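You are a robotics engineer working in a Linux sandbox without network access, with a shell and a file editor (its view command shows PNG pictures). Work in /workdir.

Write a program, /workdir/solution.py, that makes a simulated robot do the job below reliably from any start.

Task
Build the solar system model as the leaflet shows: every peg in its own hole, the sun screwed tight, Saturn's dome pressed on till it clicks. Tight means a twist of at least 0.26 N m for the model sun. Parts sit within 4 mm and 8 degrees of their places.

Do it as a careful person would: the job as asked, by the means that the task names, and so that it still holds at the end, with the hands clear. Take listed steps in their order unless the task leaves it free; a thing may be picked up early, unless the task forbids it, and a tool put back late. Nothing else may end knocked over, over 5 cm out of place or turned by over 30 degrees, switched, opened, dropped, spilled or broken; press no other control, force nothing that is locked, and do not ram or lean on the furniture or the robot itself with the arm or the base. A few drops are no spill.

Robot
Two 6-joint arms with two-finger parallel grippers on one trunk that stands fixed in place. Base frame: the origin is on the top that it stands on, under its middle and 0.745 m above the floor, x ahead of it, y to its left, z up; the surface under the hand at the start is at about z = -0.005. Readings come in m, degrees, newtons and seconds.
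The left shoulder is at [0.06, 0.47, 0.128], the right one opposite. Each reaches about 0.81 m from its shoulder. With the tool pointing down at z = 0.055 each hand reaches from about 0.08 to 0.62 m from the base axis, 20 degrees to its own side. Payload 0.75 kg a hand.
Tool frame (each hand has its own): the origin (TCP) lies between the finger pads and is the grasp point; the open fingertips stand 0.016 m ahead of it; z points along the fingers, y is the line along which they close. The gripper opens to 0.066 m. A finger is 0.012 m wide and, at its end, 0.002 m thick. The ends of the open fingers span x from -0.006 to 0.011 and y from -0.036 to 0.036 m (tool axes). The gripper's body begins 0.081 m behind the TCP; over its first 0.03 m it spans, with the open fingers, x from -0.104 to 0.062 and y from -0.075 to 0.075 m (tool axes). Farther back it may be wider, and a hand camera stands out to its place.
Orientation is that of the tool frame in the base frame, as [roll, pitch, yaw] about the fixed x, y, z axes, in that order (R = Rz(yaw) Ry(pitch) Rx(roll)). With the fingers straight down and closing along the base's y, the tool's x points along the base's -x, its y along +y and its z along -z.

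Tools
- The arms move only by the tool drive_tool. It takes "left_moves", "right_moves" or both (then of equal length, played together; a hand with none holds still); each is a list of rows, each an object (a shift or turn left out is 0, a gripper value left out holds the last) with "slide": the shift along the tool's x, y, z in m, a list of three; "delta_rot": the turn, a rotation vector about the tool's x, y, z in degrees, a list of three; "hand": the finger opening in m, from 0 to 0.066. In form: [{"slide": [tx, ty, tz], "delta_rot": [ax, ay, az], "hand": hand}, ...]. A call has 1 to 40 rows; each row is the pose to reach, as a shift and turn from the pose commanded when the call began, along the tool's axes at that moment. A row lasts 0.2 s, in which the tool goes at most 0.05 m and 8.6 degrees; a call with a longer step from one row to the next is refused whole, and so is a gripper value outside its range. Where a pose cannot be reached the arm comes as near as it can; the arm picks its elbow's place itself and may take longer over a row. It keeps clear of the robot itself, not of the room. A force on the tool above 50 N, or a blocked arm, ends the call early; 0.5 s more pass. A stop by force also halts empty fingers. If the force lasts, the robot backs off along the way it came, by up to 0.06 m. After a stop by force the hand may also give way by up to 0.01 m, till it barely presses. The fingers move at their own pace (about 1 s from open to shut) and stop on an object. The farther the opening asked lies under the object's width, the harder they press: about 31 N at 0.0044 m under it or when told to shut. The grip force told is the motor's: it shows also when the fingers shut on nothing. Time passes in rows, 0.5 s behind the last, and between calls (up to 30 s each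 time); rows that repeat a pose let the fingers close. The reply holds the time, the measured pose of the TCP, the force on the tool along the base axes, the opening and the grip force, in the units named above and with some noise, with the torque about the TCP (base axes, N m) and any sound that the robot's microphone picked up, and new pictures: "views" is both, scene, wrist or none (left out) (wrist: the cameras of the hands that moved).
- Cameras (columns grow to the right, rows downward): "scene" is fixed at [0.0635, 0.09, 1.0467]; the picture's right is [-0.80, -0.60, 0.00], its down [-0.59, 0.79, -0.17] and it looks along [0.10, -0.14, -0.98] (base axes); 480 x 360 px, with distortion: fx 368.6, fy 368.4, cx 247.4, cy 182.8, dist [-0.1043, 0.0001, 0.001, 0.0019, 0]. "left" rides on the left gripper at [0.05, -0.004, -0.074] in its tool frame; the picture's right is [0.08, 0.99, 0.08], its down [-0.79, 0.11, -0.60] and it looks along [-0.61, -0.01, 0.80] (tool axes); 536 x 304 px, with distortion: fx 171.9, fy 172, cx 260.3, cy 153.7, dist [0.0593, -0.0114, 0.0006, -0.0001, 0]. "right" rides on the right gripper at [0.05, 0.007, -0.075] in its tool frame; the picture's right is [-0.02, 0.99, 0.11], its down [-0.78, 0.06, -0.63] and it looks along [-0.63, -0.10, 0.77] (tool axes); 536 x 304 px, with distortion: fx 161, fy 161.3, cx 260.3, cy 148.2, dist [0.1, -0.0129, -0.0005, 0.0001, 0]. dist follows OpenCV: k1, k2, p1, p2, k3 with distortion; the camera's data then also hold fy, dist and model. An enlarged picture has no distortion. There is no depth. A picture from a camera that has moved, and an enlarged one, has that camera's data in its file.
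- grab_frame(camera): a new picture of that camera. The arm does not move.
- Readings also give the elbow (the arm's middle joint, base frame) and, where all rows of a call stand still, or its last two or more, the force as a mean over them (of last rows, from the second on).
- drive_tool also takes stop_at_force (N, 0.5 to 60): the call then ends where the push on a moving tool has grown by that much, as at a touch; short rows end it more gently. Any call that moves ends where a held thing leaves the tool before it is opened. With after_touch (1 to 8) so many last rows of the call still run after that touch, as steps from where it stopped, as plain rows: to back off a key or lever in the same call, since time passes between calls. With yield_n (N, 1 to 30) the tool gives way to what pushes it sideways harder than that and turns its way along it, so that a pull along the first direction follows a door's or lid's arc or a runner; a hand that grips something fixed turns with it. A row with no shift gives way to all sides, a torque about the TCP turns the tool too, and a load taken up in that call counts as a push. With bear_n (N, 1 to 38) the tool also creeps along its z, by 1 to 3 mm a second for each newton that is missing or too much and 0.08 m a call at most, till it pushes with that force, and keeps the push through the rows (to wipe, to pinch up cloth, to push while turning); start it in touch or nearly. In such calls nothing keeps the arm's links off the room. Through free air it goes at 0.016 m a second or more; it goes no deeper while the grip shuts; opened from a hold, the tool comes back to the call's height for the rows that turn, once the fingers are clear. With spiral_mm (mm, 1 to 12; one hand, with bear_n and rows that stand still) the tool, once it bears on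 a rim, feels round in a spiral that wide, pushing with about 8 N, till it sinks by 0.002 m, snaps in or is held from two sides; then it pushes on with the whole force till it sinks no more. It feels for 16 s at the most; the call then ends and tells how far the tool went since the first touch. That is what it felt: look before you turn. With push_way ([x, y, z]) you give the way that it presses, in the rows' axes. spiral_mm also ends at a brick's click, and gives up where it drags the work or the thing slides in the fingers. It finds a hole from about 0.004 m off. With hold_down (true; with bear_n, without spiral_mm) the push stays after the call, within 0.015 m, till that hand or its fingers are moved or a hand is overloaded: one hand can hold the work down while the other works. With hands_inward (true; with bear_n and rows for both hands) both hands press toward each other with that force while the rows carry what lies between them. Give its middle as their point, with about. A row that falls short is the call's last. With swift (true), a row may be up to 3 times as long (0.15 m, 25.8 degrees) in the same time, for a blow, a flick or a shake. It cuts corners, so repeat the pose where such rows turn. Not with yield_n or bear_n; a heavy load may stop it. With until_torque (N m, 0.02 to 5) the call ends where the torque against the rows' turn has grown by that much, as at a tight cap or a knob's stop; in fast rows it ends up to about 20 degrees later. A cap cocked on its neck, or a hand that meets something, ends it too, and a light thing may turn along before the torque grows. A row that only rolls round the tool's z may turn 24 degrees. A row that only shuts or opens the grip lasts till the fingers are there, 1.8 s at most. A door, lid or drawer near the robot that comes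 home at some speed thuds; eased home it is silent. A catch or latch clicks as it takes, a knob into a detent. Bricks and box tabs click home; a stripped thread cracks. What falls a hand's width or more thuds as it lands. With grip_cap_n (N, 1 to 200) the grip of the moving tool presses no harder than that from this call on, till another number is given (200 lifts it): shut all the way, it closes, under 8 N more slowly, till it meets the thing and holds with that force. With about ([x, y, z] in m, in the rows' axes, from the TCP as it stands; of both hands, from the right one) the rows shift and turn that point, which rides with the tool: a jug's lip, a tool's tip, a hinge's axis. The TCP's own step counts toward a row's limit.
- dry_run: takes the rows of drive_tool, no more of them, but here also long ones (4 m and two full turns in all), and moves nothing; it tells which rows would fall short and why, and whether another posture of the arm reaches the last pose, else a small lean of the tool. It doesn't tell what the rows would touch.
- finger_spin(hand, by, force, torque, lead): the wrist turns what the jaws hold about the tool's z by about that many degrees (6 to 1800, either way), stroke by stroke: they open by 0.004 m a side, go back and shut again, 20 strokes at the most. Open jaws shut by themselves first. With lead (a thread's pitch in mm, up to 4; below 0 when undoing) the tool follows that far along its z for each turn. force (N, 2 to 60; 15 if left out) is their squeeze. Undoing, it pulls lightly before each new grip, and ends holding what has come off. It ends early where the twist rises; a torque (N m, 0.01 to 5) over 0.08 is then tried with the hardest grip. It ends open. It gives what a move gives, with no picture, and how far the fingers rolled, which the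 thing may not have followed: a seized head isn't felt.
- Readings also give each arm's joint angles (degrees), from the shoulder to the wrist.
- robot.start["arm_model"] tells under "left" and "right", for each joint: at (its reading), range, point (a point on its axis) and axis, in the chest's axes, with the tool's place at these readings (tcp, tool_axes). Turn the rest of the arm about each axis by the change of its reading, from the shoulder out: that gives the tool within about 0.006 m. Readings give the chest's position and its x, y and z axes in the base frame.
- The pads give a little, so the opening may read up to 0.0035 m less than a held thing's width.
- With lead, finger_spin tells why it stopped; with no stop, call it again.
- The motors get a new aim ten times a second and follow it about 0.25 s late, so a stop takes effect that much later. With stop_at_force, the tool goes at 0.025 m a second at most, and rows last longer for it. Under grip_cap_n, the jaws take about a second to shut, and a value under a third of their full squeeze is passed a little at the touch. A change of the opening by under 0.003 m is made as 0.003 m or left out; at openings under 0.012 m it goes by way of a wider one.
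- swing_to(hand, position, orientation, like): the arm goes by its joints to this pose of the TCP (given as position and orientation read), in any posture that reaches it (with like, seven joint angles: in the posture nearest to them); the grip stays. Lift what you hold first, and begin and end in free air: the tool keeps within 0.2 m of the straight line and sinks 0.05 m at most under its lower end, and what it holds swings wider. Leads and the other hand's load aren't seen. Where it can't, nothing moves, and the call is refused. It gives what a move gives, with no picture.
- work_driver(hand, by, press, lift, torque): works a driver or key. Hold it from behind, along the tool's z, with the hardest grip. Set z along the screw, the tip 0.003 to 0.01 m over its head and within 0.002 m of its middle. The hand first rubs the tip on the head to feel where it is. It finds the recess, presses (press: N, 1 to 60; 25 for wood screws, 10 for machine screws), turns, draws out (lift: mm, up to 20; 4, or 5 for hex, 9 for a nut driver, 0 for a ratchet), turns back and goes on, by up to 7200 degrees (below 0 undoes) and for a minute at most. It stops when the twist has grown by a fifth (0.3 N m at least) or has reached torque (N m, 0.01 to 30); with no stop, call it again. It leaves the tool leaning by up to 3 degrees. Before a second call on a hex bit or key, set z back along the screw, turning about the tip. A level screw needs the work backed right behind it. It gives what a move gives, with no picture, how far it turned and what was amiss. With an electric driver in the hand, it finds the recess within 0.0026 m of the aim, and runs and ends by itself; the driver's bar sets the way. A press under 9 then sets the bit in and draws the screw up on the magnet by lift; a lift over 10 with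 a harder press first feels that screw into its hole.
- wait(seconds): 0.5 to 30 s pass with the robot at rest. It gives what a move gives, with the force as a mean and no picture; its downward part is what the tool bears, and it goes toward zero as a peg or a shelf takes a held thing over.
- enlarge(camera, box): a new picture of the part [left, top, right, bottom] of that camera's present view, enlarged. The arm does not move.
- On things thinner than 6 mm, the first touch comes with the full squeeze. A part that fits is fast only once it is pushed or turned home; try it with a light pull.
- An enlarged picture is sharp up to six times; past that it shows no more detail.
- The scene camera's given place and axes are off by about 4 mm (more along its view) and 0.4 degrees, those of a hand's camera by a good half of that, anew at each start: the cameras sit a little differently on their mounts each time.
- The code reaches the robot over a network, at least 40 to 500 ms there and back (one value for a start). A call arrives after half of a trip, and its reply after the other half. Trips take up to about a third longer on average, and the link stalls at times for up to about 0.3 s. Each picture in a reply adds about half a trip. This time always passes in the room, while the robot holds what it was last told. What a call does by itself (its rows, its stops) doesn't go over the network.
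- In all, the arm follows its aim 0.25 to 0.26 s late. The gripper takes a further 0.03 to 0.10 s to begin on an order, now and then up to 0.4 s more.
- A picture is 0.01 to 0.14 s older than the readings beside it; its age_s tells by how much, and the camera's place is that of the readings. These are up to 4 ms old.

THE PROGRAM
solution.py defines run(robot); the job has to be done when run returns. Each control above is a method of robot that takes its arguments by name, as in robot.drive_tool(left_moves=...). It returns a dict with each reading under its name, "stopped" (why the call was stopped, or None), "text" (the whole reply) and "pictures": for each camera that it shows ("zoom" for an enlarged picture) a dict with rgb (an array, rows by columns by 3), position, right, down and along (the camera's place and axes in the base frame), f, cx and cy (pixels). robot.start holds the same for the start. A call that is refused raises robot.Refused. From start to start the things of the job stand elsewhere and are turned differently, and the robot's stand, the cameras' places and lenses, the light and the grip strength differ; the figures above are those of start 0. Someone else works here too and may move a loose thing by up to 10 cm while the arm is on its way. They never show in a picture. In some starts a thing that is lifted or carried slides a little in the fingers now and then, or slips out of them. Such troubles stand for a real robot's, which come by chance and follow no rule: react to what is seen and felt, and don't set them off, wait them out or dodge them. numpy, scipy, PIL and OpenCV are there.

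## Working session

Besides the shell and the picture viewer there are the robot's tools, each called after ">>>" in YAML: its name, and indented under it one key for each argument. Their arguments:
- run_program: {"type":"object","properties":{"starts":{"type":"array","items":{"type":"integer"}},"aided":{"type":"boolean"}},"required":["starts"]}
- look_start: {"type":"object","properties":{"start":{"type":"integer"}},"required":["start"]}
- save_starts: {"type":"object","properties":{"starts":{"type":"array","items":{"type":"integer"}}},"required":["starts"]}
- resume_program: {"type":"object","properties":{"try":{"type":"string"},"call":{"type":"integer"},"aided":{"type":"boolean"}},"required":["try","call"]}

Start 0 reads:
time_s: 0.0
left_position: [0.3491, 0.0446, 0.2116]
left_orientation: [178.8, -0.8, 179.6]
left_ft_force: [-0.2, 0.0, 0.3]
left_wrist_torque: [0.0, -0.01, -0.01]
left_grip_width: 0.066
left_gripper_force: 0.1
left_joint angles: [55.8, 37.8, 0.0, 36.2, 0.1, 107.5, 55.3]
left_elbow: [0.1899, 0.279, 0.3289]
right_position: [0.314, -0.2764, 0.2878]
right_orientation: [-179.2, -1.0, -179.9]
right_ft_force: [0.8, 0.0, 0.7]
right_wrist_torque: [-0.01, 0.07, 0.01]
right_grip_width: 0.066
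right_gripper_force: 0.1
right_joint angles: [37.3, -5.8, 0.0, 85.2, 0.0, 101.8, 37.1]
right_elbow: [0.083, -0.452, 0.4329]
chest position: [-0.0, -0.0, 0.128]
chest axes: [[1.0, 0.0, 0.0], [0.0, 1.0, 0.0], [0.0, 0.0, 1.0]]
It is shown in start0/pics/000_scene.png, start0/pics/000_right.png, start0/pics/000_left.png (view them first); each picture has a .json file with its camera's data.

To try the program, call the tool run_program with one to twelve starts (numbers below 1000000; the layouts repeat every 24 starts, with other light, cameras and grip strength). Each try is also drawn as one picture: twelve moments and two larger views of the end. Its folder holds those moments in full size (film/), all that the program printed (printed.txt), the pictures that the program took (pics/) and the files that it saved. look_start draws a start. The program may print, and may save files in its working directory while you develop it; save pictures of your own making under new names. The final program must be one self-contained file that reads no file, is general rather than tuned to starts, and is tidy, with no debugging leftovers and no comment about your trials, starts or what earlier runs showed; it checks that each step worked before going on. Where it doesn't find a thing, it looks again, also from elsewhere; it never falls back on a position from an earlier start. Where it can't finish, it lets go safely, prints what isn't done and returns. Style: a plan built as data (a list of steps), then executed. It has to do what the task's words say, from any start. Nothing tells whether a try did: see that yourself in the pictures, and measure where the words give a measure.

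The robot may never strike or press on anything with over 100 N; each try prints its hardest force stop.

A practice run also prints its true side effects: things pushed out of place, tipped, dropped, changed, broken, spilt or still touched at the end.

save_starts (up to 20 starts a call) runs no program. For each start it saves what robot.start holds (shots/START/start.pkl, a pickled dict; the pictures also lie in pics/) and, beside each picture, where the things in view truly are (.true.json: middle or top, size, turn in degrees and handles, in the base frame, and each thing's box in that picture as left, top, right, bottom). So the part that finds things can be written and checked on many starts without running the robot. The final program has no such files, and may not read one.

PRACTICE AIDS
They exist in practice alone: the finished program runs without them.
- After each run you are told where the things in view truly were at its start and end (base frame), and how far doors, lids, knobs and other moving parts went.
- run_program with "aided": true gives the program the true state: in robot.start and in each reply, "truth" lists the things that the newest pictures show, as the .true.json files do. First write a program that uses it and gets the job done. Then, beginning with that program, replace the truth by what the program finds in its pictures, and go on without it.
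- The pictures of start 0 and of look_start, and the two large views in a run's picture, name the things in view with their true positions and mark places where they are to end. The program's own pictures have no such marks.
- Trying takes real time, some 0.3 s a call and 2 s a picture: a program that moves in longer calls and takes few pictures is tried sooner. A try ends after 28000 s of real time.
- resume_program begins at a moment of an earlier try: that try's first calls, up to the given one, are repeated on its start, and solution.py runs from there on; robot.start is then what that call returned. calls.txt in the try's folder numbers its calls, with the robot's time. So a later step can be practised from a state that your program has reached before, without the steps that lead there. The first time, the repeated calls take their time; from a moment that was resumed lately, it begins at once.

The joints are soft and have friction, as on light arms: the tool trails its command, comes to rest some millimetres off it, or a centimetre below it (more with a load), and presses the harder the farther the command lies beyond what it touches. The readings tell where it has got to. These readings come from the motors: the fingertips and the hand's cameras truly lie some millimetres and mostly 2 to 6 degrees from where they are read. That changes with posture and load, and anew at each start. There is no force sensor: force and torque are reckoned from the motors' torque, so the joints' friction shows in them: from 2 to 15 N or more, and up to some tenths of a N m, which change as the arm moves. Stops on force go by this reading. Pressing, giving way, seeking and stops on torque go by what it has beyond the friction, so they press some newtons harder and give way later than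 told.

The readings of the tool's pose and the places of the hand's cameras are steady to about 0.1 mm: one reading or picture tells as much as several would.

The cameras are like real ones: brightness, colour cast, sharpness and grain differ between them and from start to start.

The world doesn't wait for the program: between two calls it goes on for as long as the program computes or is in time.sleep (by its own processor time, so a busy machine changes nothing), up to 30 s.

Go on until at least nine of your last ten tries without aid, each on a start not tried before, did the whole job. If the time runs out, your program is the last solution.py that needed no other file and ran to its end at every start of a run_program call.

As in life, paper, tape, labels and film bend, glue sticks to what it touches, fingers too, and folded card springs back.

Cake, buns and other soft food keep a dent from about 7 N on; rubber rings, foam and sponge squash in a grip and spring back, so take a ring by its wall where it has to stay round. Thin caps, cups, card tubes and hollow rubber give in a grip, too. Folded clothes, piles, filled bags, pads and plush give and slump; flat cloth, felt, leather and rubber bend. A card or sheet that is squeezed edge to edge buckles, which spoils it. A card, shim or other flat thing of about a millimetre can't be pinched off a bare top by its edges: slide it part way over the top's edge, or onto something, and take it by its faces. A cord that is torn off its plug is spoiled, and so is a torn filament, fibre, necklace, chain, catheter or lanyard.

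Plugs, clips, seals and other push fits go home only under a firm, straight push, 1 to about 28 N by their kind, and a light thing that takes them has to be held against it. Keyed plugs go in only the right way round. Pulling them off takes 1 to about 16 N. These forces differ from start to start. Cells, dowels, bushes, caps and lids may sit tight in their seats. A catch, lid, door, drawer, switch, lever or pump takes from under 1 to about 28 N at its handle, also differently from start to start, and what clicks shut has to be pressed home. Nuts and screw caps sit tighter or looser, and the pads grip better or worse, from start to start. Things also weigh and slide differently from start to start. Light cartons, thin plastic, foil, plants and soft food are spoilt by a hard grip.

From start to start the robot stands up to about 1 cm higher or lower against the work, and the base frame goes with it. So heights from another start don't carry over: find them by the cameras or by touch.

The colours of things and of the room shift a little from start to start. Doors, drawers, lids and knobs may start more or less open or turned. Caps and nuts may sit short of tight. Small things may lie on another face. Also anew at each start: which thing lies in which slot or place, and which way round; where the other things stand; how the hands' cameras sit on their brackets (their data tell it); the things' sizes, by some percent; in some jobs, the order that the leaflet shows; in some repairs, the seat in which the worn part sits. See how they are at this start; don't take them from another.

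```bash
cd /workdir; ls -laR . | head -50; cat start0/pics/*.json; nproc; free -g; python3 -V
```

```text
.:
total 16
drwxr-xr-x  4 agent agent 4096 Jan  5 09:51 .
drwxr-xr-x 22 root  root  4096 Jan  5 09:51 ..
drwxr-xr-x  2 agent agent 4096 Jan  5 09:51 pics
drwxr-xr-x  3 agent agent 4096 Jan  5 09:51 start0

./pics:
total 8
drwxr-xr-x 2 agent agent 4096 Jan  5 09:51 .
drwxr-xr-x 4 agent agent 4096 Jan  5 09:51 ..

./start0:
total 12
drwxr-xr-x 3 agent agent 4096 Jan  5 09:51 .
drwxr-xr-x 4 agent agent 4096 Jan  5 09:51 ..
drwxr-xr-x 2 agent agent 4096 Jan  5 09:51 pics

./start0/pics:
total 800
drwxr-xr-x 2 agent agent   4096 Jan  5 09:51 .
drwxr-xr-x 3 agent agent   4096 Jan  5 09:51 ..
-rw-r--r-- 1 agent agent    278 Jan  1  1970 000_left.json
-rw-r--r-- 1 agent agent 280989 Jan  1  1970 000_left.png
-rw-r--r-- 1 agent agent    274 Jan  1  1970 000_right.json
-rw-r--r-- 1 agent agent 221887 Jan  1  1970 000_right.png
-rw-r--r-- 1 agent agent    273 Jan  1  1970 000_scene.json
-rw-r--r-- 1 agent agent 287847 Jan  1  1970 000_scene.png
{"position": [0.3004, 0.0393, 0.286], "right": [-0.0745, 0.9956, -0.0574], "down": [0.8004, 0.0939, 0.5921], "along": [0.5948, -0.0018, -0.8038], "f": 171.9, "cx": 260.3, "cy": 153.7, "fy": 172.0, "dist": [0.0593, -0.0114, 0.0006, -0.0001, 0], "model": "radial", "age_s": 0.048}{"position": [0.2654, -0.2689, 0.3635], "right": [0.0166, 0.9916, -0.1283], "down": [0.7881, 0.066, 0.612], "along": [0.6153, -0.1113, -0.7804], "f": 161.0, "cx": 260.3, "cy": 148.2, "fy": 161.3, "dist": [0.1, -0.0129, -0.0005, 0.0001, 0], "model": "radial", "age_s": 0.027}{"position": [0.0635, 0.09, 1.0467], "right": [-0.8002, -0.5997, 0.0], "down": [-0.5906, 0.7881, -0.1735], "along": [0.104, -0.1388, -0.9848], "f": 368.6, "cx": 247.4, "cy": 182.8, "fy": 368.4,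 "dist": [-0.1043, 0.0001, 0.001, 0.0019, 0], "model": "radial", "age_s": 0.111}2
               total        used        free      shared  buff/cache   available
Mem:               3           0           3           0           0           3
Swap:              0           0           0
Python 3.13.15
```

View /workdir/start0/pics/000_scene.png

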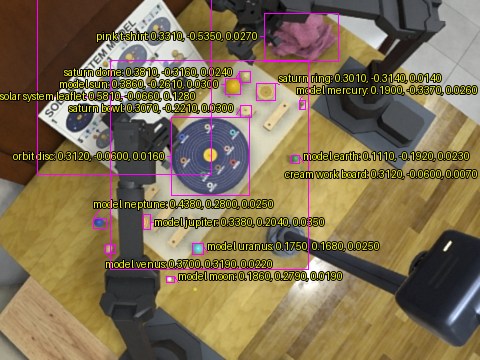

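View /workdir/start0/pics/000_right.png

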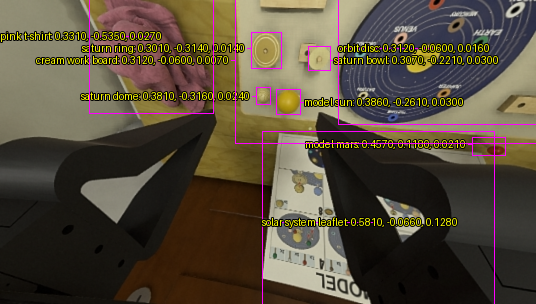

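View /workdir/start0/pics/000_left.png

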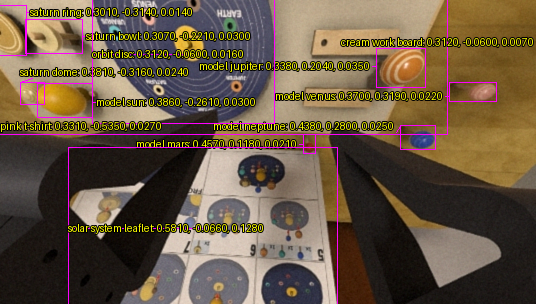

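>>> save_starts:
  starts: [0,1,2,3,4,5,6,7,8,9,10,11,12,13,14,15,16,17,18,19]

```text
shots/0: start.pkl, pics/000_scene.true.json, pics/000_right.true.json, pics/000_left.true.json
shots/1: start.pkl, pics/000_scene.true.json, pics/000_right.true.json, pics/000_left.true.json
shots/2: start.pkl, pics/000_scene.true.json, pics/000_right.true.json, pics/000_left.true.json
shots/3: start.pkl, pics/000_scene.true.json, pics/000_right.true.json, pics/000_left.true.json
shots/4: start.pkl, pics/000_scene.true.json, pics/000_right.true.json, pics/000_left.true.json
shots/5: start.pkl, pics/000_scene.true.json, pics/000_right.true.json, pics/000_left.true.json
shots/6: start.pkl, pics/000_scene.true.json, pics/000_right.true.json, pics/000_left.true.json
shots/7: start.pkl, pics/000_scene.true.json, pics/000_right.true.json, pics/000_left.true.json
shots/8: start.pkl, pics/000_scene.true.json, pics/000_right.true.json, pics/000_left.true.json
shots/9: start.pkl, pics/000_scene.true.json, pics/000_right.true.json, pics/000_left.true.json
shots/10: start.pkl, pics/000_scene.true.json, pics/000_right.true.json, pics/000_left.true.json
shots/11: start.pkl, pics/000_scene.true.json, pics/000_right.true.json, pics/000_left.true.json
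shots/12: start.pkl, pics/000_scene.true.json, pics/000_right.true.json, pics/000_left.true.json
shots/13: start.pkl, pics/000_scene.true.json, pics/000_right.true.json, pics/000_left.true.json
shots/14: start.pkl, pics/000_scene.true.json, pics/000_right.true.json, pics/000_left.true.json
shots/15: start.pkl, pics/000_scene.true.json, pics/000_right.true.json, pics/000_left.true.json
shots/16: start.pkl, pics/000_scene.true.json, pics/000_right.true.json, pics/000_left.true.json
shots/17: start.pkl, pics/000_scene.true.json, pics/000_right.true.json, pics/000_left.true.json
shots/18: start.pkl, pics/000_scene.true.json, pics/000_right.true.json, pics/000_left.true.json
shots/19: start.pkl, pics/000_scene.true.json, pics/000_right.true.json, pics/000_left.true.json
```

>>> look_start:
  start: 1

```text
time_s: 0.0
left_position: [0.338, 0.1001, 0.2465]
left_orientation: [179.0, -0.8, 179.5]
left_ft_force: [0.0, 0.2, 0.6]
left_wrist_torque: [0.05, 0.0, -0.03]
left_grip_width: 0.066
left_gripper_force: 0.1
left_joint angles: [53.0, 23.6, 0.0, 53.4, 0.1, 104.3, 52.5]
left_elbow: [0.1652, 0.3298, 0.379]
right_position: [0.3387, -0.2451, 0.2646]
right_orientation: [-179.1, -0.8, -179.8]
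right_ft_force: [-0.4, 0.1, -0.2]
right_wrist_torque: [0.02, 0.01, -0.03]
right_grip_width: 0.066
right_gripper_force: 0.1
right_joint angles: [39.0, 1.0, 0.0, 81.8, -0.2, 98.4, 38.7]
right_elbow: [0.1098, -0.4291, 0.4269]
chest position: [-0.0002, -0.0002, 0.128]
chest axes: [[1.0, 0.0, 0.0], [0.0, 1.0, 0.0], [0.0, 0.0, 1.0]]
pictures: runs/002_start1/pics/000_scene.png, runs/002_start1/pics/000_right.png, runs/002_start1/pics/000_left.png
```

```bash
cd /workdir; ls shots/0 shots/0/pics; python3 -c "
import json
d=json.load(open('shots/0/pics/000_scene.true.json'))
print(type(d))
for t in (d if isinstance(d,list) else d.items()): print(t)
"
python3 -c "
import pickle
d=pickle.load(open('shots/0/start.pkl','rb'))
for k,v in d.items():
    if k=='pictures':
        for c,p in v.items(): print(c,{a:(b if a!='rgb' else b.shape) for a,b in p.items()})
    else: print(k,repr(v))
"; pip list 2>/dev/null
```

```text
shots/0:
pics
start.pkl

shots/0/pics:
000_left.json
000_left.png
000_left.true.json
000_right.json
000_right.png
000_right.true.json
000_scene.json
000_scene.png
000_scene.true.json
<class 'dict'>
('time_s', 0.0)
('things', [{'name': 'model mercury', 'centre': [0.19, -0.337, 0.026], 'size': [0.015, 0.015, 0.05], 'yaw': 104.0, 'tilt': 0, 'foot_top_z': [0.001, 0.051], 'box': [299, 100, 305, 109]}, {'name': 'model venus', 'centre': [0.37, 0.319, 0.022], 'size': [0.021, 0.021, 0.054], 'yaw': -45.0, 'tilt': 0, 'foot_top_z': [-0.005, 0.049], 'box': [105, 244, 115, 253]}, {'name': 'model earth', 'centre': [0.111, -0.192, 0.023], 'size': [0.023, 0.023, 0.056], 'yaw': -79.0, 'tilt': 0, 'foot_top_z': [-0.005, 0.051], 'box': [291, 155, 299, 163]}, {'name': 'model mars', 'centre': [0.457, 0.118, 0.021], 'size': [0.018, 0.018, 0.052], 'yaw': 122.0, 'tilt': 0, 'foot_top_z': [-0.005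, 0.047]}, {'name': 'model jupiter', 'centre': [0.338, 0.204, 0.035], 'size': [0.04, 0.04, 0.069], 'yaw': 69.0, 'tilt': 0, 'foot_top_z': [0.001, 0.07], 'box': [143, 214, 150, 229]}, {'name': 'saturn bowl', 'centre': [0.307, -0.221, 0.03], 'size': [0.032, 0.032, 0.058], 'yaw': -39.0, 'tilt': 0, 'foot_top_z': [0.001, 0.058], 'box': [240, 105, 251, 117]}, {'name': 'model uranus', 'centre': [0.175, 0.168, 0.025], 'size': [0.028, 0.028, 0.06], 'yaw': -103.0, 'tilt': 0, 'foot_top_z': [-0.005, 0.055], 'box': [192, 243, 203, 254]}, {'name': 'model neptune', 'centre': [0.438, 0.28, 0.025], 'size': [0.027, 0.027, 0.06], 'yaw': 164.0, 'tilt': 0, 'foot_top_z': [-0.005, 0.055], 'box': [93, 218, 106, 228]}, {'name': 'model moon', 'centre': [0.186, 0.279, 0.019], 'size': [0.013, 0.013, 0.048], 'yaw': -118.0, 'tilt': 0, 'foot_top_z': [-0.005, 0.043], 'box': [166, 276, 174, 282]}, {'name': 'saturn ring', 'centre': [0.301, -0.314, 0.014], 'size': [0.053, 0.053, 0.004], 'yaw': 70.0, 'tilt': 0, 'foot_top_z': [0.012, 0.016], 'box': [256, 83, 275, 100]}, {'name': 'model sun', 'centre': [0.386, -0.261, 0.03], 'size': [0.047, 0.047, 0.057], 'yaw': 131.0, 'tilt': 0, 'foot_top_z': [0.001, 0.058], 'box': [225, 78, 240, 94]}, {'name': 'saturn dome', 'centre': [0.381, -0.316, 0.024], 'size': [0.031, 0.032, 0.02], 'yaw': -91.0, 'tilt': 0, 'foot_top_z': [0.014, 0.034], 'box': [239, 71, 250, 82]}, {'name': 'orbit disc', 'centre': [0.312, -0.06, 0.016], 'size': [0.226, 0.226, 0.03], 'yaw': -91.0, 'tilt': 0, 'foot_top_z': [0.001, 0.031], 'box': [171, 117, 249, 195]}, {'name': 'cream work board', 'centre': [0.312, -0.06, 0.007], 'size': [0.622, 0.264, 0.025], 'yaw': -91.0, 'tilt': 0, 'foot_top_z': [-0.005, 0.02], 'box': [110, 60, 308, 269]}, {'name': 'solar system leaflet', 'centre': [0.581, -0.066, 0.128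], 'size': [0.42, 0.193, 0.265], 'yaw': -91.0, 'tilt': 0, 'foot_top_z': [-0.005, 0.26], 'box': [37, -12, 211, 174]}, {'name': 'pink t-shirt', 'centre': [0.331, -0.535, 0.027], 'corners': [[0.378, -0.438, -0.003], [0.231, -0.604, -0.001], [0.278, -0.635, -0.001], [0.45, -0.491, 0.003]], 'top_z': 0.106, 'own_corners': [[0.334, -0.614, -0.003], [0.327, -0.542, -0.004], [0.431, -0.488, -0.004], [0.253, -0.588, -0.004]], 'lies_open': 0.2, 'neck': [0.356, -0.452, 0.0], 'box': [264, 13, 338, 61]}])
stopped None
text 'time_s: 0.0\nleft_position: [0.3491, 0.0446, 0.2116]\nleft_orientation: [178.8, -0.8, 179.6]\nleft_ft_force: [-0.2, 0.0, 0.3]\nleft_wrist_torque: [0.0, -0.01, -0.01]\nleft_grip_width: 0.066\nleft_gripper_force: 0.1\nleft_joint angles: [55.8, 37.8, 0.0, 36.2, 0.1, 107.5, 55.3]\nleft_elbow: [0.1899, 0.279, 0.3289]\nright_position: [0.314, -0.2764, 0.2878]\nright_orientation: [-179.2, -1.0, -179.9]\nright_ft_force: [0.8, 0.0, 0.7]\nright_wrist_torque: [-0.01, 0.07, 0.01]\nright_grip_width: 0.066\nright_gripper_force: 0.1\nright_joint angles: [37.3, -5.8, 0.0, 85.2, 0.0, 101.8, 37.1]\nright_elbow: [0.083, -0.452, 0.4329]\nchest position: [-0.0, -0.0, 0.128]\nchest axes: [[1.0, 0.0, 0.0], [0.0, 1.0, 0.0], [0.0, 0.0, 1.0]]'
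time_s 0.0
left_position [0.3491, 0.0446, 0.2116]
left_orientation [178.8, -0.8, 179.6]
left_ft_force [-0.2, 0.0, 0.3]
left_wrist_torque [0.0, -0.01, -0.01]
left_grip_width 0.066
left_gripper_force 0.1
left_joint angles [55.8, 37.8, 0.0, 36.2, 0.1, 107.5, 55.3]
left_elbow [0.1899, 0.279, 0.3289]
right_position [0.314, -0.2764, 0.2878]
right_orientation [-179.2, -1.0, -179.9]
right_ft_force [0.8, 0.0, 0.7]
right_wrist_torque [-0.01, 0.07, 0.01]
right_grip_width 0.066
right_gripper_force 0.1
right_joint angles [37.3, -5.8, 0.0, 85.2, 0.0, 101.8, 37.1]
right_elbow [0.083, -0.452, 0.4329]
chest position [-0.0, -0.0, 0.128]
chest axes [[1.0, 0.0, 0.0], [0.0, 1.0, 0.0], [0.0, 0.0, 1.0]]
scene {'position': array([0.0635, 0.09  , 1.0467]), 'right': array([-0.8002, -0.5997,  0.    ]), 'down': array([-0.5906,  0.7881, -0.1735]), 'along': array([ 0.104 , -0.1388, -0.9848]), 'f': 368.6, 'cx': 247.4, 'cy': 182.8, 'fy': 368.4, 'dist': array([-1.043e-01,  1.000e-04,  1.000e-03,  1.900e-03,  0.000e+00]), 'model': 'radial', 'age_s': 0.111, 'rgb': (360, 480, 3)}
right {'position': array([ 0.2654, -0.2689,  0.3635]), 'right': array([ 0.0166,  0.9916, -0.1283]), 'down': array([0.7881, 0.066 , 0.612 ]), 'along': array([ 0.6153, -0.1113, -0.7804]), 'f': 161.0, 'cx': 260.3, 'cy': 148.2, 'fy': 161.3, 'dist': array([ 0.1   , -0.0129, -0.0005,  0.0001,  0.    ]), 'model': 'radial', 'age_s': 0.027, 'rgb': (304, 536, 3)}
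left {'position': array([0.3004, 0.0393, 0.286 ]), 'right': array([-0.0745,  0.9956, -0.0574]), 'down': array([0.8004, 0.0939, 0.5921]), 'along': array([ 0.5948, -0.0018, -0.8038]), 'f': 171.9, 'cx': 260.3, 'cy': 153.7, 'fy': 172.0, 'dist': array([ 0.0593, -0.0114,  0.0006, -0.0001,  0.    ]), 'model': 'radial', 'age_s': 0.048, 'rgb': (304, 536, 3)}
arm_model {'left': {'at': [55.8, 37.82, 0.0, 36.16, 0.06, 107.46, 55.34], 'range': [[-175.0, 175.0], [-104.0, 70.0], [0.0, 0.0], [2.0, 178.0], [-175.0, 175.0], [-105.0, 126.0], [-175.0, 175.0]], 'point': [[0.06, 0.47, -0.048], [0.06, 0.47, 0.0], [0.06, 0.47, 0.0], [0.1898, 0.279, 0.2005], [0.2979, 0.12, 0.2557], [0.3519, 0.0405, 0.2833], [0.3503, 0.0426, 0.1786]], 'axis': [[0.0, 0.0, -1.0], [0.8271, 0.5621, 0.0], [0.0, 0.0, 0.0], [0.8271, 0.5621, 0.0], [-0.5403, 0.795, -0.276], [0.8272, 0.5618, -0.0011], [0.015, -0.0202, 0.9997]], 'slides': [False, False, False, False, False, False, False], 'tcp': [0.349, 0.0445, 0.0836], 'tool_axes': [[-0.9999, 0.0074, 0.0144], [0.0077, 0.9998, 0.0201], [-0.0142, 0.0202, -0.9997]]}, 'right': {'at': [37.32, -5.79, 0.0, 85.22, 0.0, 101.84, 37.15], 'range': [[-175.0, 175.0], [-104.0, 70.0], [0.0, 0.0], [2.0, 178.0], [-175.0, 175.0], [-105.0, 126.0], [-175.0, 175.0]], 'point': [[0.06, -0.47, -0.048], [0.06, -0.47, 0.0], [0.06, -0.47, 0.0], [0.0831, -0.4524, 0.3045], [0.2394, -0.3332, 0.3412], [0.3176, -0.2736, 0.3595], [0.3158, -0.2751, 0.2548]], 'axis': [[0.0, 0.0, 1.0], [-0.6062, 0.7953, 0.0], [0.0, 0.0, 0.0], [-0.6062, 0.7953, 0.0], [0.7818, 0.5959, 0.1834], [-0.6062, 0.7953, 0.0], [-0.0177, -0.0135, -0.9998]], 'slides': [False, False, False, False, False, False, False], 'tcp': [0.3141, -0.2763, 0.1598], 'tool_axes': [[-0.9999, -0.0021, 0.0169], [-0.0023, 0.9999, -0.0134], [-0.0169, -0.0135,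 -0.9998]]}}
```

View /workdir/runs/002_start1/pics/000_scene.png

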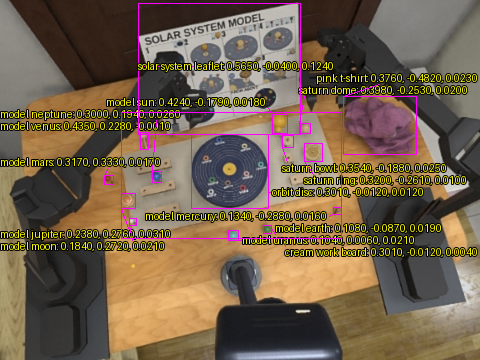

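>>> save_starts:
  starts: [20,21,22,23,24,25,26,27,48,49]

```text
shots/20: start.pkl, pics/000_scene.true.json, pics/000_right.true.json, pics/000_left.true.json
shots/21: start.pkl, pics/000_scene.true.json, pics/000_right.true.json, pics/000_left.true.json
shots/22: start.pkl, pics/000_scene.true.json, pics/000_right.true.json, pics/000_left.true.json
shots/23: start.pkl, pics/000_scene.true.json, pics/000_right.true.json, pics/000_left.true.json
shots/24: start.pkl, pics/000_scene.true.json, pics/000_right.true.json, pics/000_left.true.json
shots/25: start.pkl, pics/000_scene.true.json, pics/000_right.true.json, pics/000_left.true.json
shots/26: start.pkl, pics/000_scene.true.json, pics/000_right.true.json, pics/000_left.true.json
shots/27: start.pkl, pics/000_scene.true.json, pics/000_right.true.json, pics/000_left.true.json
shots/48: start.pkl, pics/000_scene.true.json, pics/000_right.true.json, pics/000_left.true.json
shots/49: start.pkl, pics/000_scene.true.json, pics/000_right.true.json, pics/000_left.true.json
```

```bash
cd /workdir; cat > summ.py <<'E'
import json,sys
for s in map(int,sys.argv[1:]):
    d=json.load(open(f'shots/{s}/pics/000_scene.true.json'))
    print('==',s)
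    out=[]
    for t in d['things']:
        n=t['name'].replace('model ','').replace('saturn ','')
        c=t['centre']
        out.append(f"{n[:7]}({c[0]*1000:.0f},{c[1]*1000:.0f},{c[2]*1000:.0f}"+(f" T{t['tilt']}" if t.get('tilt') else '')+(f" y{t['yaw']:.0f}" if n[:5] in('orbit',) else '')+')')
    print(' '.join(out))
E
python3 summ.py $(seq 0 25); python3 -c "
import cv2,scipy,numpy;print(cv2.__version__,scipy.__version__,numpy.__version__)
import importlib
for m in 'torch sklearn mujoco matplotlib numba jax'.split():
    print(m, importlib.util.find_spec(m) is not None)"; which gcc g++ cc
```

```text
== 0
mercury(190,-337,26) venus(370,319,22) earth(111,-192,23) mars(457,118,21) jupiter(338,204,35) bowl(307,-221,30) uranus(175,168,25) neptune(438,280,25) moon(186,279,19) ring(301,-314,14) sun(386,-261,30) dome(381,-316,24) orbit d(312,-60,16 y-91) cream w(312,-60,7) solar s(581,-66,128) pink t-(331,-535,27)
== 1
mercury(134,-288,16) venus(435,228,-1 T80) earth(108,-87,19) mars(317,333,17) jupiter(238,276,31) bowl(354,-188,25) uranus(104,6,21) neptune(300,194,26) moon(184,272,21) ring(320,-261,10) sun(424,-179,18 T73) dome(398,-253,20) orbit d(301,-12,12 y-85) cream w(301,-12,4) solar s(565,-40,124) pink t-(376,-482,23)
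== 2
mercury(67,-33,23) venus(418,307,32) earth(180,-97,27) mars(341,359,9 T78) jupiter(487,413,34) bowl(325,-151,34) uranus(138,163,29) neptune(459,345,35) moon(250,304,29) ring(317,-231,17) sun(391,-137,33) dome(400,-239,28) orbit d(350,37,19 y-96) cream w(350,37,10) solar s(617,3,130) pink t-(329,-439,29)
== 3
mercury(132,-216,24) venus(335,247,26) earth(207,-244,33) mars(435,49,31) jupiter(322,67,40) bowl(298,-280,34) uranus(165,129,29) neptune(440,132,35) moon(221,184,29) ring(291,-358,18) sun(370,-298,34) dome(375,-365,28) orbit d(317,-94,20 y-95) cream w(317,-94,11) solar s(572,-126,131)
== 4
mercury(161,-286,23) venus(343,202,31) earth(173,-219,26) mars(295,300,24) jupiter(307,-209,39) bowl(449,154,33) uranus(129,24,29) neptune(454,224,34) moon(203,197,28) ring(303,-303,17) sun(372,-249,33) dome(385,-306,27) orbit d(316,-45,19 y-92) cream w(316,-45,10) solar s(586,-29,131) pink t-(332,-520,30)
== 5
mercury(157,224,25) venus(364,97,28) earth(112,-91,23) mars(420,269,21) jupiter(266,-245,35) bowl(241,225,29) uranus(375,238,31) neptune(140,153,30) moon(221,-278,25) ring(269,-321,14) sun(369,-239,22 T73) dome(348,-318,24) orbit d(266,-67,16 y-88) solar s(528,-101,128) cream w(266,-67,7)
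== 6
mercury(314,333,28) venus(428,204,30) earth(169,-114,25) mars(207,-259,29) jupiter(400,370,32) bowl(308,-117,32) uranus(178,186,28) neptune(445,305,33) moon(233,378,21) ring(307,-231,16) sun(454,-157,23 T53) dome(390,-235,26) orbit d(324,31,18 y-93) cream w(324,31,9) solar s(597,26,129) pink t-(333,-444,28)
== 7
mercury(153,-342,18) venus(418,139,27) earth(249,-210,27) mars(478,186,20) jupiter(346,245,35) bowl(311,-233,28) uranus(267,136,30) neptune(431,224,29) moon(252,235,23) ring(302,-337,12) sun(443,-235,19 T53) dome(386,-340,22) orbit d(315,-70,14 y-92) cream w(315,-70,5) solar s(584,-136,125) pink t-(330,-545,24)
== 8
mercury(250,-221,24) venus(349,282,27) earth(185,-146,22) mars(382,319,20) jupiter(484,-230,34) bowl(341,115,28) uranus(157,94,24) neptune(435,309,23) moon(252,237,23) ring(353,-290,12) sun(412,-221,28) dome(434,-280,22) orbit d(327,-32,14 y-83) cream w(327,-32,6) solar s(600,-16,126) pink t-(414,-500,25)
== 9
mercury(205,-249,23) venus(286,186,25) earth(167,-284,20) mars(388,153,24) jupiter(255,124,33) bowl(297,-187,27) uranus(165,117,28) neptune(357,178,28) moon(156,277,1 T79) ring(311,-284,11) sun(431,-199,19 T56) dome(391,-276,21) pink t-(366,-496,24) orbit d(291,-26,13 y-85) cream w(291,-26,5) solar s(561,-18,125)
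== 10
mercury(437,157,28) venus(259,216,31) earth(218,-265,31) mars(211,-300,30) jupiter(360,274,33) bowl(305,-212,32) uranus(149,44,28) neptune(342,110,33) moon(168,211,22) ring(315,-322,17) sun(406,-214,25 T73) dome(393,-321,27) orbit d(317,-69,19 y-90) cream w(317,-69,10) pink t-(350,-543,30) solar s(568,-105,131)
== 11
mercury(227,-198,31) venus(346,325,33) earth(153,23,28) mars(450,346,26) jupiter(454,219,41) bowl(332,-179,35) uranus(317,203,36) neptune(396,311,36) ring(318,-238,19) sun(403,-137,35) dome(400,-242,29) orbit d(337,23,21 y-93) cream w(337,23,12) solar s(601,9,132) pink t-(342,-453,31)
== 12
mercury(186,-103,21) venus(377,411,4 T80) earth(184,26,24) mars(425,232,28) jupiter(428,357,37) bowl(351,-85,31) uranus(179,192,27) neptune(350,366,32) moon(201,328,26) ring(340,-195,15) sun(429,-80,23 T73) dome(422,-192,25) orbit d(335,64,17 y-88) cream w(335,64,8) solar s(606,71,128) pink t-(384,-409,28)
== 13
mercury(119,-354,20) venus(464,137,23) earth(137,-174,23) mars(366,260,22) jupiter(356,133,36) bowl(276,-249,30) uranus(166,137,26) neptune(444,214,31) moon(136,255,20) ring(268,-325,14) sun(343,-198,22 T73) dome(350,-333,24) orbit d(300,-68,16 y-96) cream w(300,-68,8) solar s(563,-95,128) pink t-(281,-543,27)
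== 14
mercury(207,-96,30) venus(192,-225,32) earth(327,307,33) mars(404,387,25) jupiter(472,298,40) bowl(358,-103,34) uranus(359,205,36) neptune(255,273,35) moon(144,354,23) ring(318,-215,18) sun(459,-121,26 T73) dome(400,-220,28) orbit d(339,47,20 y-93) cream w(339,47,11) solar s(608,-12,131)
== 15
mercury(172,-174,20) venus(288,327,22) earth(195,-308,23) mars(318,261,27) jupiter(302,170,35) bowl(303,-169,29) uranus(118,104,25) neptune(362,346,25) moon(218,267,25) ring(332,-257,14) sun(398,-211,22 T73) dome(412,-248,24) orbit d(307,-3,16 y-83) cream w(307,-3,7) solar s(572,16,127) pink t-(393,-471,27)
== 16
mercury(230,-269,25) venus(471,98,21) earth(130,-74,22) mars(382,311,20) jupiter(324,105,35) bowl(335,-208,29) uranus(184,102,24) neptune(451,284,24) moon(197,310,18) ring(327,-319,13) sun(439,-276,21 T73) dome(409,-319,23) orbit d(331,-60,15 y-90) cream w(331,-60,6) solar s(596,-60,126) pink t-(363,-535,26)
== 17
mercury(143,-1,19) venus(426,328,27) earth(240,-93,28) mars(420,436,20) jupiter(260,421,29) bowl(365,-121,29) uranus(99,75,25) neptune(336,330,30) moon(107,345,19) ring(345,-178,13) sun(415,-68,29) dome(426,-169,23) orbit d(321,81,15 y-84) cream w(321,81,6) solar s(584,110,127) pink t-(403,-388,26)
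== 18
mercury(304,-309,17) venus(351,224,25) earth(218,-152,26) mars(434,236,24) jupiter(457,328,33) bowl(352,-127,27) uranus(276,273,29) neptune(305,346,28) moon(173,351,17) ring(337,-211,11) sun(428,-63,19 T73) dome(419,-208,21) orbit d(333,49,13 y-88) cream w(333,49,4) solar s(598,28,125) pink t-(380,-424,24)
== 19
mercury(110,-160,17) venus(371,227,25) earth(158,-173,26) mars(296,287,18) jupiter(322,125,33) bowl(339,-224,27) uranus(192,141,28) neptune(474,229,22) moon(147,303,17) ring(273,-317,11) sun(413,-244,18 T54) dome(354,-322,21) solar s(564,-92,125) orbit d(294,-58,13 y-94) cream w(294,-58,4) pink t-(294,-534,24)
== 20
mercury(146,-134,23) venus(402,386,25) earth(215,-277,26) mars(477,286,30) jupiter(366,-90,38) bowl(325,345,33) uranus(172,156,28) neptune(485,186,34) moon(241,308,28) ring(337,-191,17) sun(429,-105,33) dome(416,-195,27) orbit d(353,59,19 y-93) cream w(353,59,11) solar s(599,114,131) pink t-(362,-417,31)
== 21
mercury(298,-307,21) venus(384,402,2 T80) earth(174,-261,24) mars(436,251,28) jupiter(362,265,37) bowl(324,-149,31) uranus(104,104,26) neptune(444,376,26) moon(186,284,20) ring(324,-229,14) sun(378,-138,23 T73) dome(407,-231,25) orbit d(333,40,16 y-91) cream w(333,40,7) pink t-(354,-435,26) solar s(612,55,127)
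== 22
mercury(251,273,27) venus(296,261,29) earth(158,-73,24) mars(211,-215,28) jupiter(420,211,37) bowl(319,-218,31) uranus(145,58,26) neptune(317,211,32) moon(153,233,26) ring(326,-295,15) sun(408,-231,31) dome(408,-288,25) orbit d(308,-34,16 y-85) cream w(308,-34,8) solar s(560,-16,128) pink t-(380,-504,27)
== 23
mercury(196,-334,29) venus(346,139,32) earth(161,-271,27) mars(408,154,31) jupiter(245,331,34) bowl(305,-215,34) uranus(307,240,35) neptune(197,177,35) moon(168,238,29) ring(308,-293,17) sun(410,-210,25 T73) dome(391,-290,28) orbit d(303,-28,19 y-88) cream w(303,-28,10) solar s(565,80,130) pink t-(351,-501,29)
== 24
mercury(190,-337,26) venus(370,319,22) earth(111,-192,23) mars(457,118,21) jupiter(338,204,35) bowl(307,-221,30) uranus(175,168,25) neptune(438,280,25) moon(186,279,19) ring(301,-314,14) sun(386,-261,30) dome(381,-316,24) orbit d(312,-60,16 y-91) cream w(312,-60,7) solar s(581,-66,128) pink t-(331,-535,27)
== 25
mercury(134,-288,16) venus(424,227,1 T88) earth(108,-87,19) mars(317,333,17) jupiter(238,276,31) bowl(354,-188,25) uranus(104,6,21) neptune(300,195,26) moon(183,272,21) ring(320,-260,10) sun(422,-185,18 T73) dome(398,-253,20) orbit d(301,-12,12 y-85) cream w(301,-12,4) solar s(565,-40,124) pink t-(376,-482,23)
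4.12.0 1.16.1 2.3.5
torch False
sklearn False
mujoco True
matplotlib False
numba False
jax Falsewhich: no gcc in (/usr/local/sbin:/usr/local/bin:/usr/sbin:/usr/bin:/sbin:/bin)
which: no g++ in (/usr/local/sbin:/usr/local/bin:/usr/sbin:/usr/bin:/sbin:/bin)
which: no cc in (/usr/local/sbin:/usr/local/bin:/usr/sbin:/usr/bin:/sbin:/bin)
```

```bash
cd /workdir; cat > mont.py <<'E'
import pickle,sys,cv2,numpy as np
cam=sys.argv[1]; sc=float(sys.argv[2]); cols=int(sys.argv[3])
ims=[]
for s in sys.argv[4:]:
    d=pickle.load(open(f'shots/{s}/start.pkl','rb'))
    im=cv2.resize(d['pictures'][cam]['rgb'][:,:,::-1].copy(),None,fx=sc,fy=sc,interpolation=cv2.INTER_CUBIC)
    cv2.putText(im,s,(5,20),0,0.7,(0,255,255),2)
    ims.append(im)
while len(ims)%cols: ims.append(ims[0]*0)
cv2.imwrite('/tmp/m.png',np.vstack([np.hstack(ims[i:i+cols]) for i in range(0,len(ims),cols)]))
E
python3 mont.py scene 1.3 3 0 1 2 3 4 5 6 7 8
cat > solution.py <<'E'
import numpy as np, cv2
def proj(p, X):
    d=np.array(X)-p['position']
    x=d@p['right']/(d@p['along']); y=d@p['down']/(d@p['along'])
    k=p['dist'][0]; r=1+k*(x*x+y*y)
    return np.array([p['cx']+p['f']*x*r,p['cy']+p['f']*y*r])
def run(robot):
    T={t['name']:t for t in robot.start['truth']} if isinstance(robot.start['truth'],list) else {t['name']:t for t in robot.start['truth']['things']}
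    print(robot.start['truth'])
    r=robot.swing_to(hand='left',position=[0.3,0.5,0.25],orientation=[180,0,180]); print(r['text'])
    r=robot.swing_to(hand='right',position=[0.3,-0.5,0.25],orientation=[180,0,180])
    r=robot.grab_frame(camera='scene'); p=r['pictures']['scene']
    print(r.keys())
    def z(X,w):
        u,v=proj(p,X); h=w*0.75
        r=robot.enlarge(camera='scene',box=[int(max(0,u-w/2)),int(max(0,v-h/2)),int(u+w/2),int(v+h/2)])
        print({k:(v if k!='rgb' else v.shape) for k,v in r['pictures']['zoom'].items()}, r['time_s'] if 'time_s' in r else None)
    z(T['solar system leaflet']['centre'],180)
    z(T['orbit disc']['centre'],110)
    z(T['saturn ring']['centre'],80)
    z(T['model sun']['centre'],80)
    z(T['model venus']['centre'],80)
    z(T['model jupiter']['centre'],80)
    c=np.array(T['solar system leaflet']['centre'])
    for dy in (-0.1,0.1):
        for dz in (-0.05,0.05):
            z(c+[dz*0.7,dy,dz],90)
E
```

```text
(no output)
```

View /tmp/m.png

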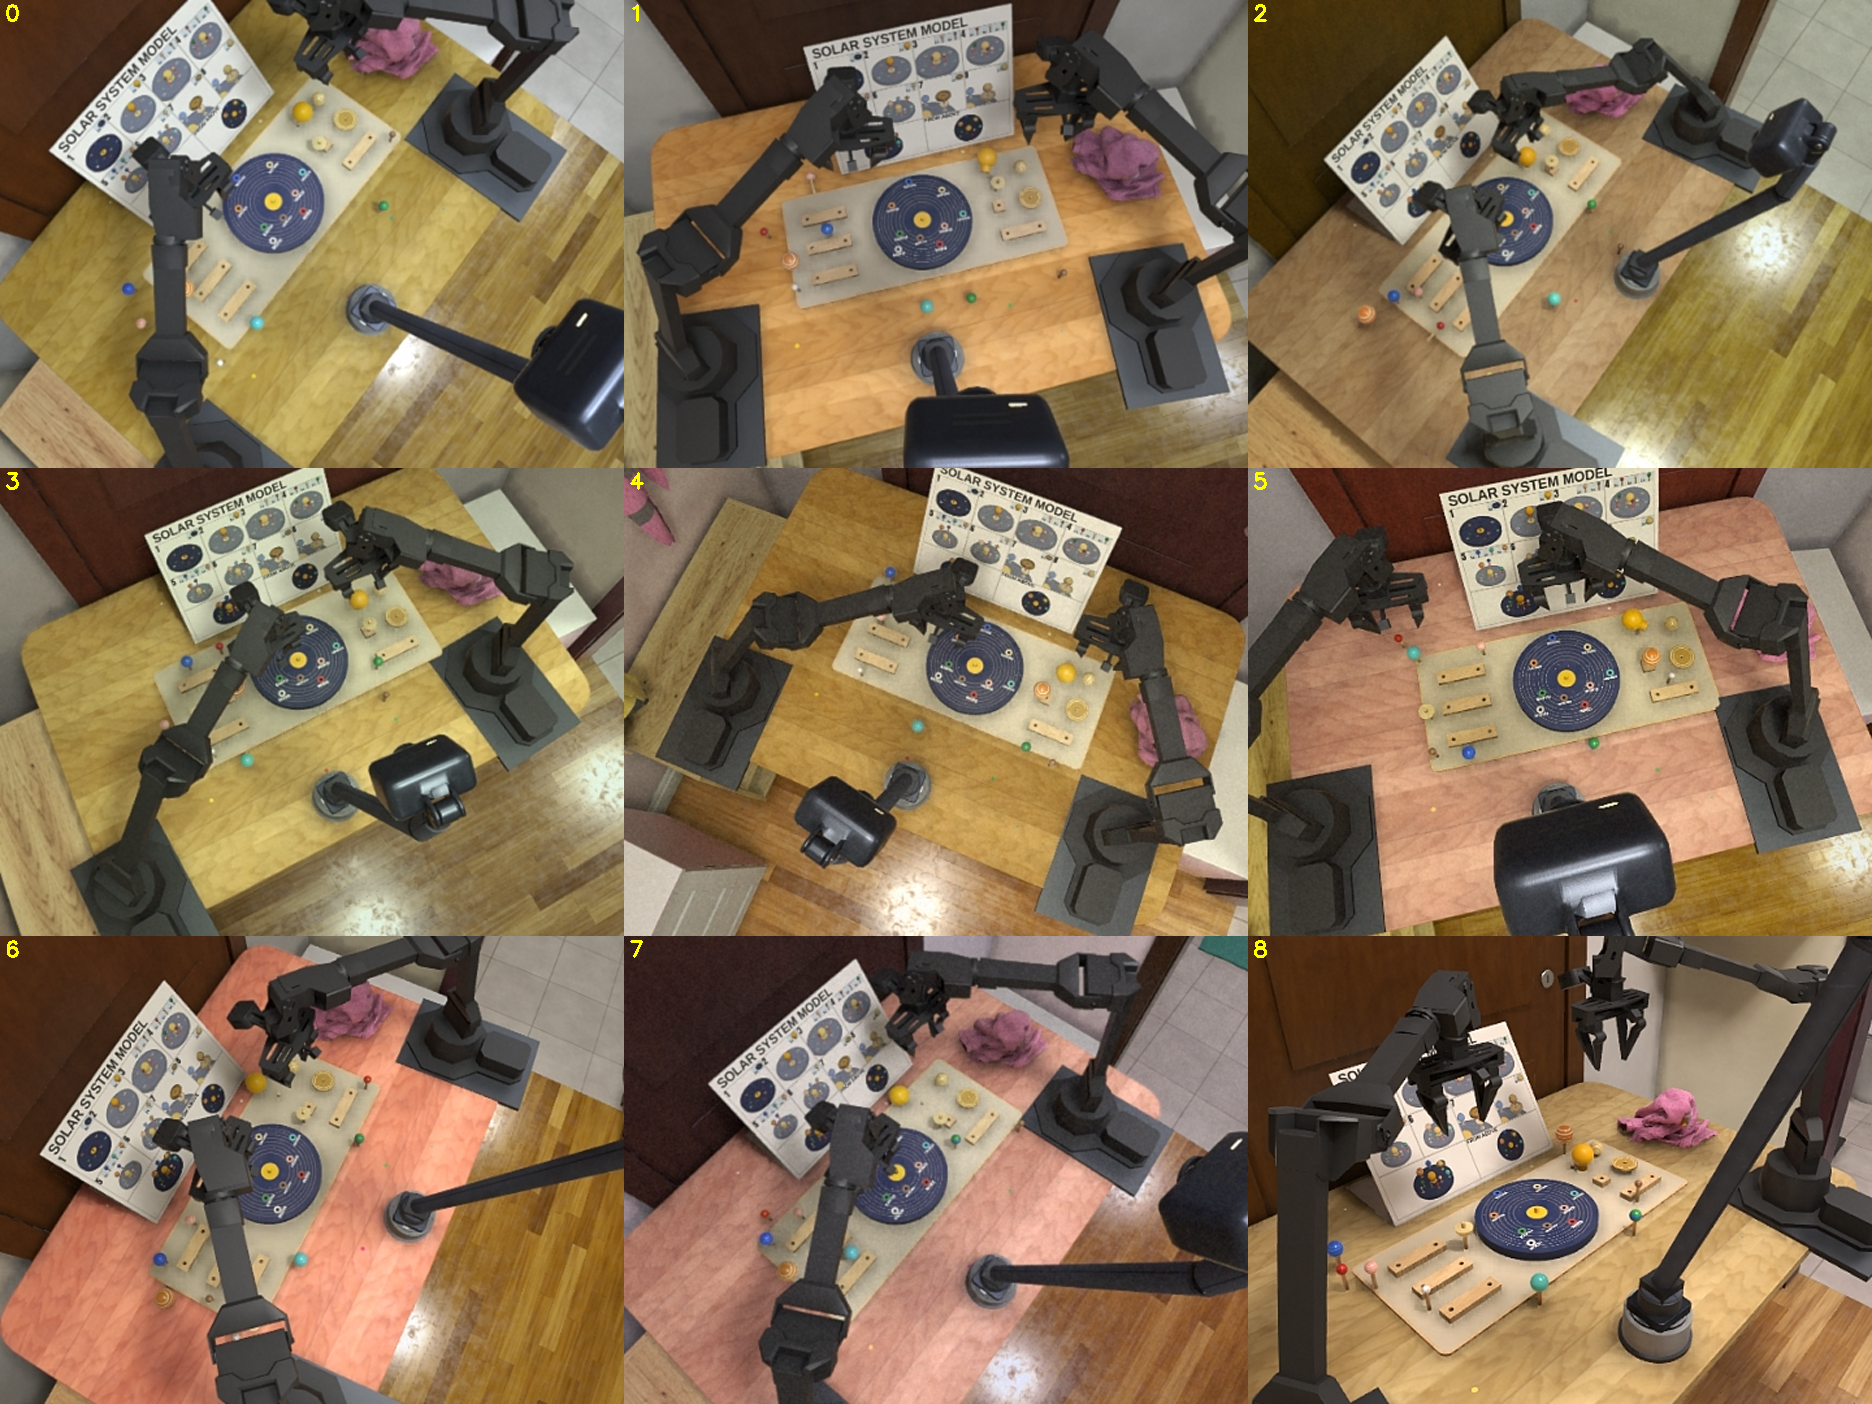

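>>> run_program:
  starts: [1]
  aided: true

```text
start 1: the program ran to its end; ended at 5 s after 13 calls; force stops 0; side effects: none; picture: runs/004_start1/film.png
truly, at the start (base frame, m): model mercury middle [0.134, -0.288, 0.016], turned -13.0 degrees; model venus middle [0.435, 0.228, -0.001], turned 86.0 degrees; model earth middle [0.108, -0.087, 0.019], turned -102.0 degrees; model mars middle [0.317, 0.333, 0.017], turned -170.0 degrees; model jupiter middle [0.238, 0.276, 0.031], turned 153.0 degrees; saturn bowl middle [0.354, -0.188, 0.025], turned 124.0 degrees; model uranus middle [0.104, 0.006, 0.021], turned -32.0 degrees; model neptune middle [0.3, 0.194, 0.026], turned 148.0 degrees; model moon middle [0.184, 0.272, 0.021], turned 129.0 degrees; saturn ring middle [0.32, -0.261, 0.01], turned 110.0 degrees; model sun middle [0.424, -0.179, 0.018], turned 90.0 degrees; saturn dome middle [0.398, -0.253, 0.02], turned -85.0 degrees; orbit disc middle [0.301, -0.012, 0.012], turned -85.0 degrees; cream work board middle [0.301, -0.012, 0.004], turned -85.0 degrees; solar system leaflet middle [0.565, -0.04, 0.124], turned -84.0 degrees; pink t-shirt middle [0.376, -0.482, 0.023], its own corners (two of the hem, then the upper outer ends) [[0.388, -0.56, -0.007], [0.373, -0.489, -0.007], [0.47, -0.423, -0.007], [0.305, -0.544, -0.007]], the middle of its top edge [0.391, -0.396, -0.003], 20% lying open
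truly, at the end (base frame, m): model mercury middle [0.134, -0.288, 0.016], turned -13.0 degrees; model venus middle [0.435, 0.228, -0.001], turned 86.0 degrees; model earth middle [0.108, -0.087, 0.019], turned -102.0 degrees; model mars middle [0.317, 0.333, 0.017], turned -170.0 degrees; model jupiter middle [0.238, 0.276, 0.031], turned 153.0 degrees; saturn bowl middle [0.354, -0.188, 0.025], turned 124.0 degrees; model uranus middle [0.104, 0.006, 0.021], turned -32.0 degrees; model neptune middle [0.3, 0.194, 0.026], turned 148.0 degrees; model moon middle [0.184, 0.272, 0.021], turned 129.0 degrees; saturn ring middle [0.32, -0.261, 0.01], turned 110.0 degrees; model sun middle [0.424, -0.179, 0.018], turned 90.0 degrees; saturn dome middle [0.398, -0.253, 0.02], turned -85.0 degrees; pink t-shirt middle [0.376, -0.482, 0.023], its own corners (two of the hem, then the upper outer ends) [[0.388, -0.56, -0.007], [0.373, -0.489, -0.007], [0.47, -0.423, -0.007], [0.305, -0.544, -0.007]], the middle of its top edge [0.391, -0.396, -0.003], 20% lying open
rray([ 0.3083, -0.0472, -0.9501]), 'f': 982.3, 'cx': 273.3, 'cy': 485.2, 'age_s': 0.036, 'rgb': (358, 480, 3)} None
{'position': array([-0.0762,  0.0238,  1.0324]), 'right': array([-0.1513, -0.9885,  0.    ]), 'down': array([-0.9392,  0.1437, -0.3119]), 'along': array([ 0.3083, -0.0472, -0.9501]), 'f': 1618.7, 'cx': 275.5, 'cy': 243.7, 'age_s': 0.032, 'rgb': (358, 480, 3)} None
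{'position': array([-0.0762,  0.0238,  1.0324]), 'right': array([-0.1513, -0.9885,  0.    ]), 'down': array([-0.9392,  0.1437, -0.3119]), 'along': array([ 0.3083, -0.0472, -0.9501]), 'f': 2237.4, 'cx': -204.7, 'cy': 372.8, 'age_s': 0.032, 'rgb': (358, 480, 3)} None
{'position': array([-0.0762,  0.0238,  1.0324]), 'right': array([-0.1513, -0.9885,  0.    ]), 'down': array([-0.9392,  0.1437, -0.3119]), 'along': array([ 0.3083, -0.0472, -0.9501]), 'f': 2237.4, 'cx': -2.5, 'cy': 545.7, 'age_s': 0.032, 'rgb': (358, 480, 3)} None
{'position': array([-0.0762,  0.0238,  1.0324]), 'right': array([-0.1513, -0.9885,  0.    ]), 'down': array([-0.9392,  0.1437, -0.3119]), 'along': array([ 0.3083, -0.0472, -0.9501]), 'f': 2228.0, 'cx': 794.9, 'cy': 438.5, 'age_s': 0.032, 'rgb': (358, 480, 3)} None
{'position': array([-0.0762,  0.0238,  1.0324]), 'right': array([-0.1513, -0.9885,  0.    ]), 'down': array([-0.9392,  0.1437, -0.3119]), 'along': array([ 0.3083, -0.0472, -0.9501]), 'f': 2221.8, 'cx': 882.9, 'cy': 67.9, 'age_s': 0.032, 'rgb': (358, 480, 3)} None
{'position': array([-0.0762,  0.0238,  1.0324]), 'right': array([-0.1513, -0.9885,  0.    ]), 'down': array([-0.9392,  0.1437, -0.3119]), 'along': array([ 0.3083, -0.0472, -0.9501]), 'f': 1965.9, 'cx': 115.8, 'cy': 706.1, 'age_s': 0.042, 'rgb': (358, 480, 3)} None
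{'position': array([-0.0762,  0.0238,  1.0324]), 'right': array([-0.1513, -0.9885,  0.    ]), 'down': array([-0.9392,  0.1437, -0.3119]), 'along': array([ 0.3083, -0.0472, -0.9501]), 'f': 1949.2, 'cx': 132.5, 'cy': 922.2, 'age_s': 0.032, 'rgb': (358, 480, 3)} None
{'position': array([-0.0762,  0.0238,  1.0324]), 'right': array([-0.1513, -0.9885,  0.    ]), 'down': array([-0.9392,  0.1437, -0.3119]), 'along': array([ 0.3083, -0.0472, -0.9501]), 'f': 1958.7, 'cx': 471.8, 'cy': 658.1, 'age_s': 0.018, 'rgb': (358, 480, 3)} None
{'position': array([-0.0762,  0.0238,  1.0324]), 'right': array([-0.1513, -0.9885,  0.    ]), 'down': array([-0.9392,  0.1437, -0.3119]), 'along': array([ 0.3083, -0.0472, -0.9501]), 'f': 1968.3, 'cx': 511.0, 'cy': 880.3, 'age_s': 0.018, 'rgb': (358, 480, 3)} None
```

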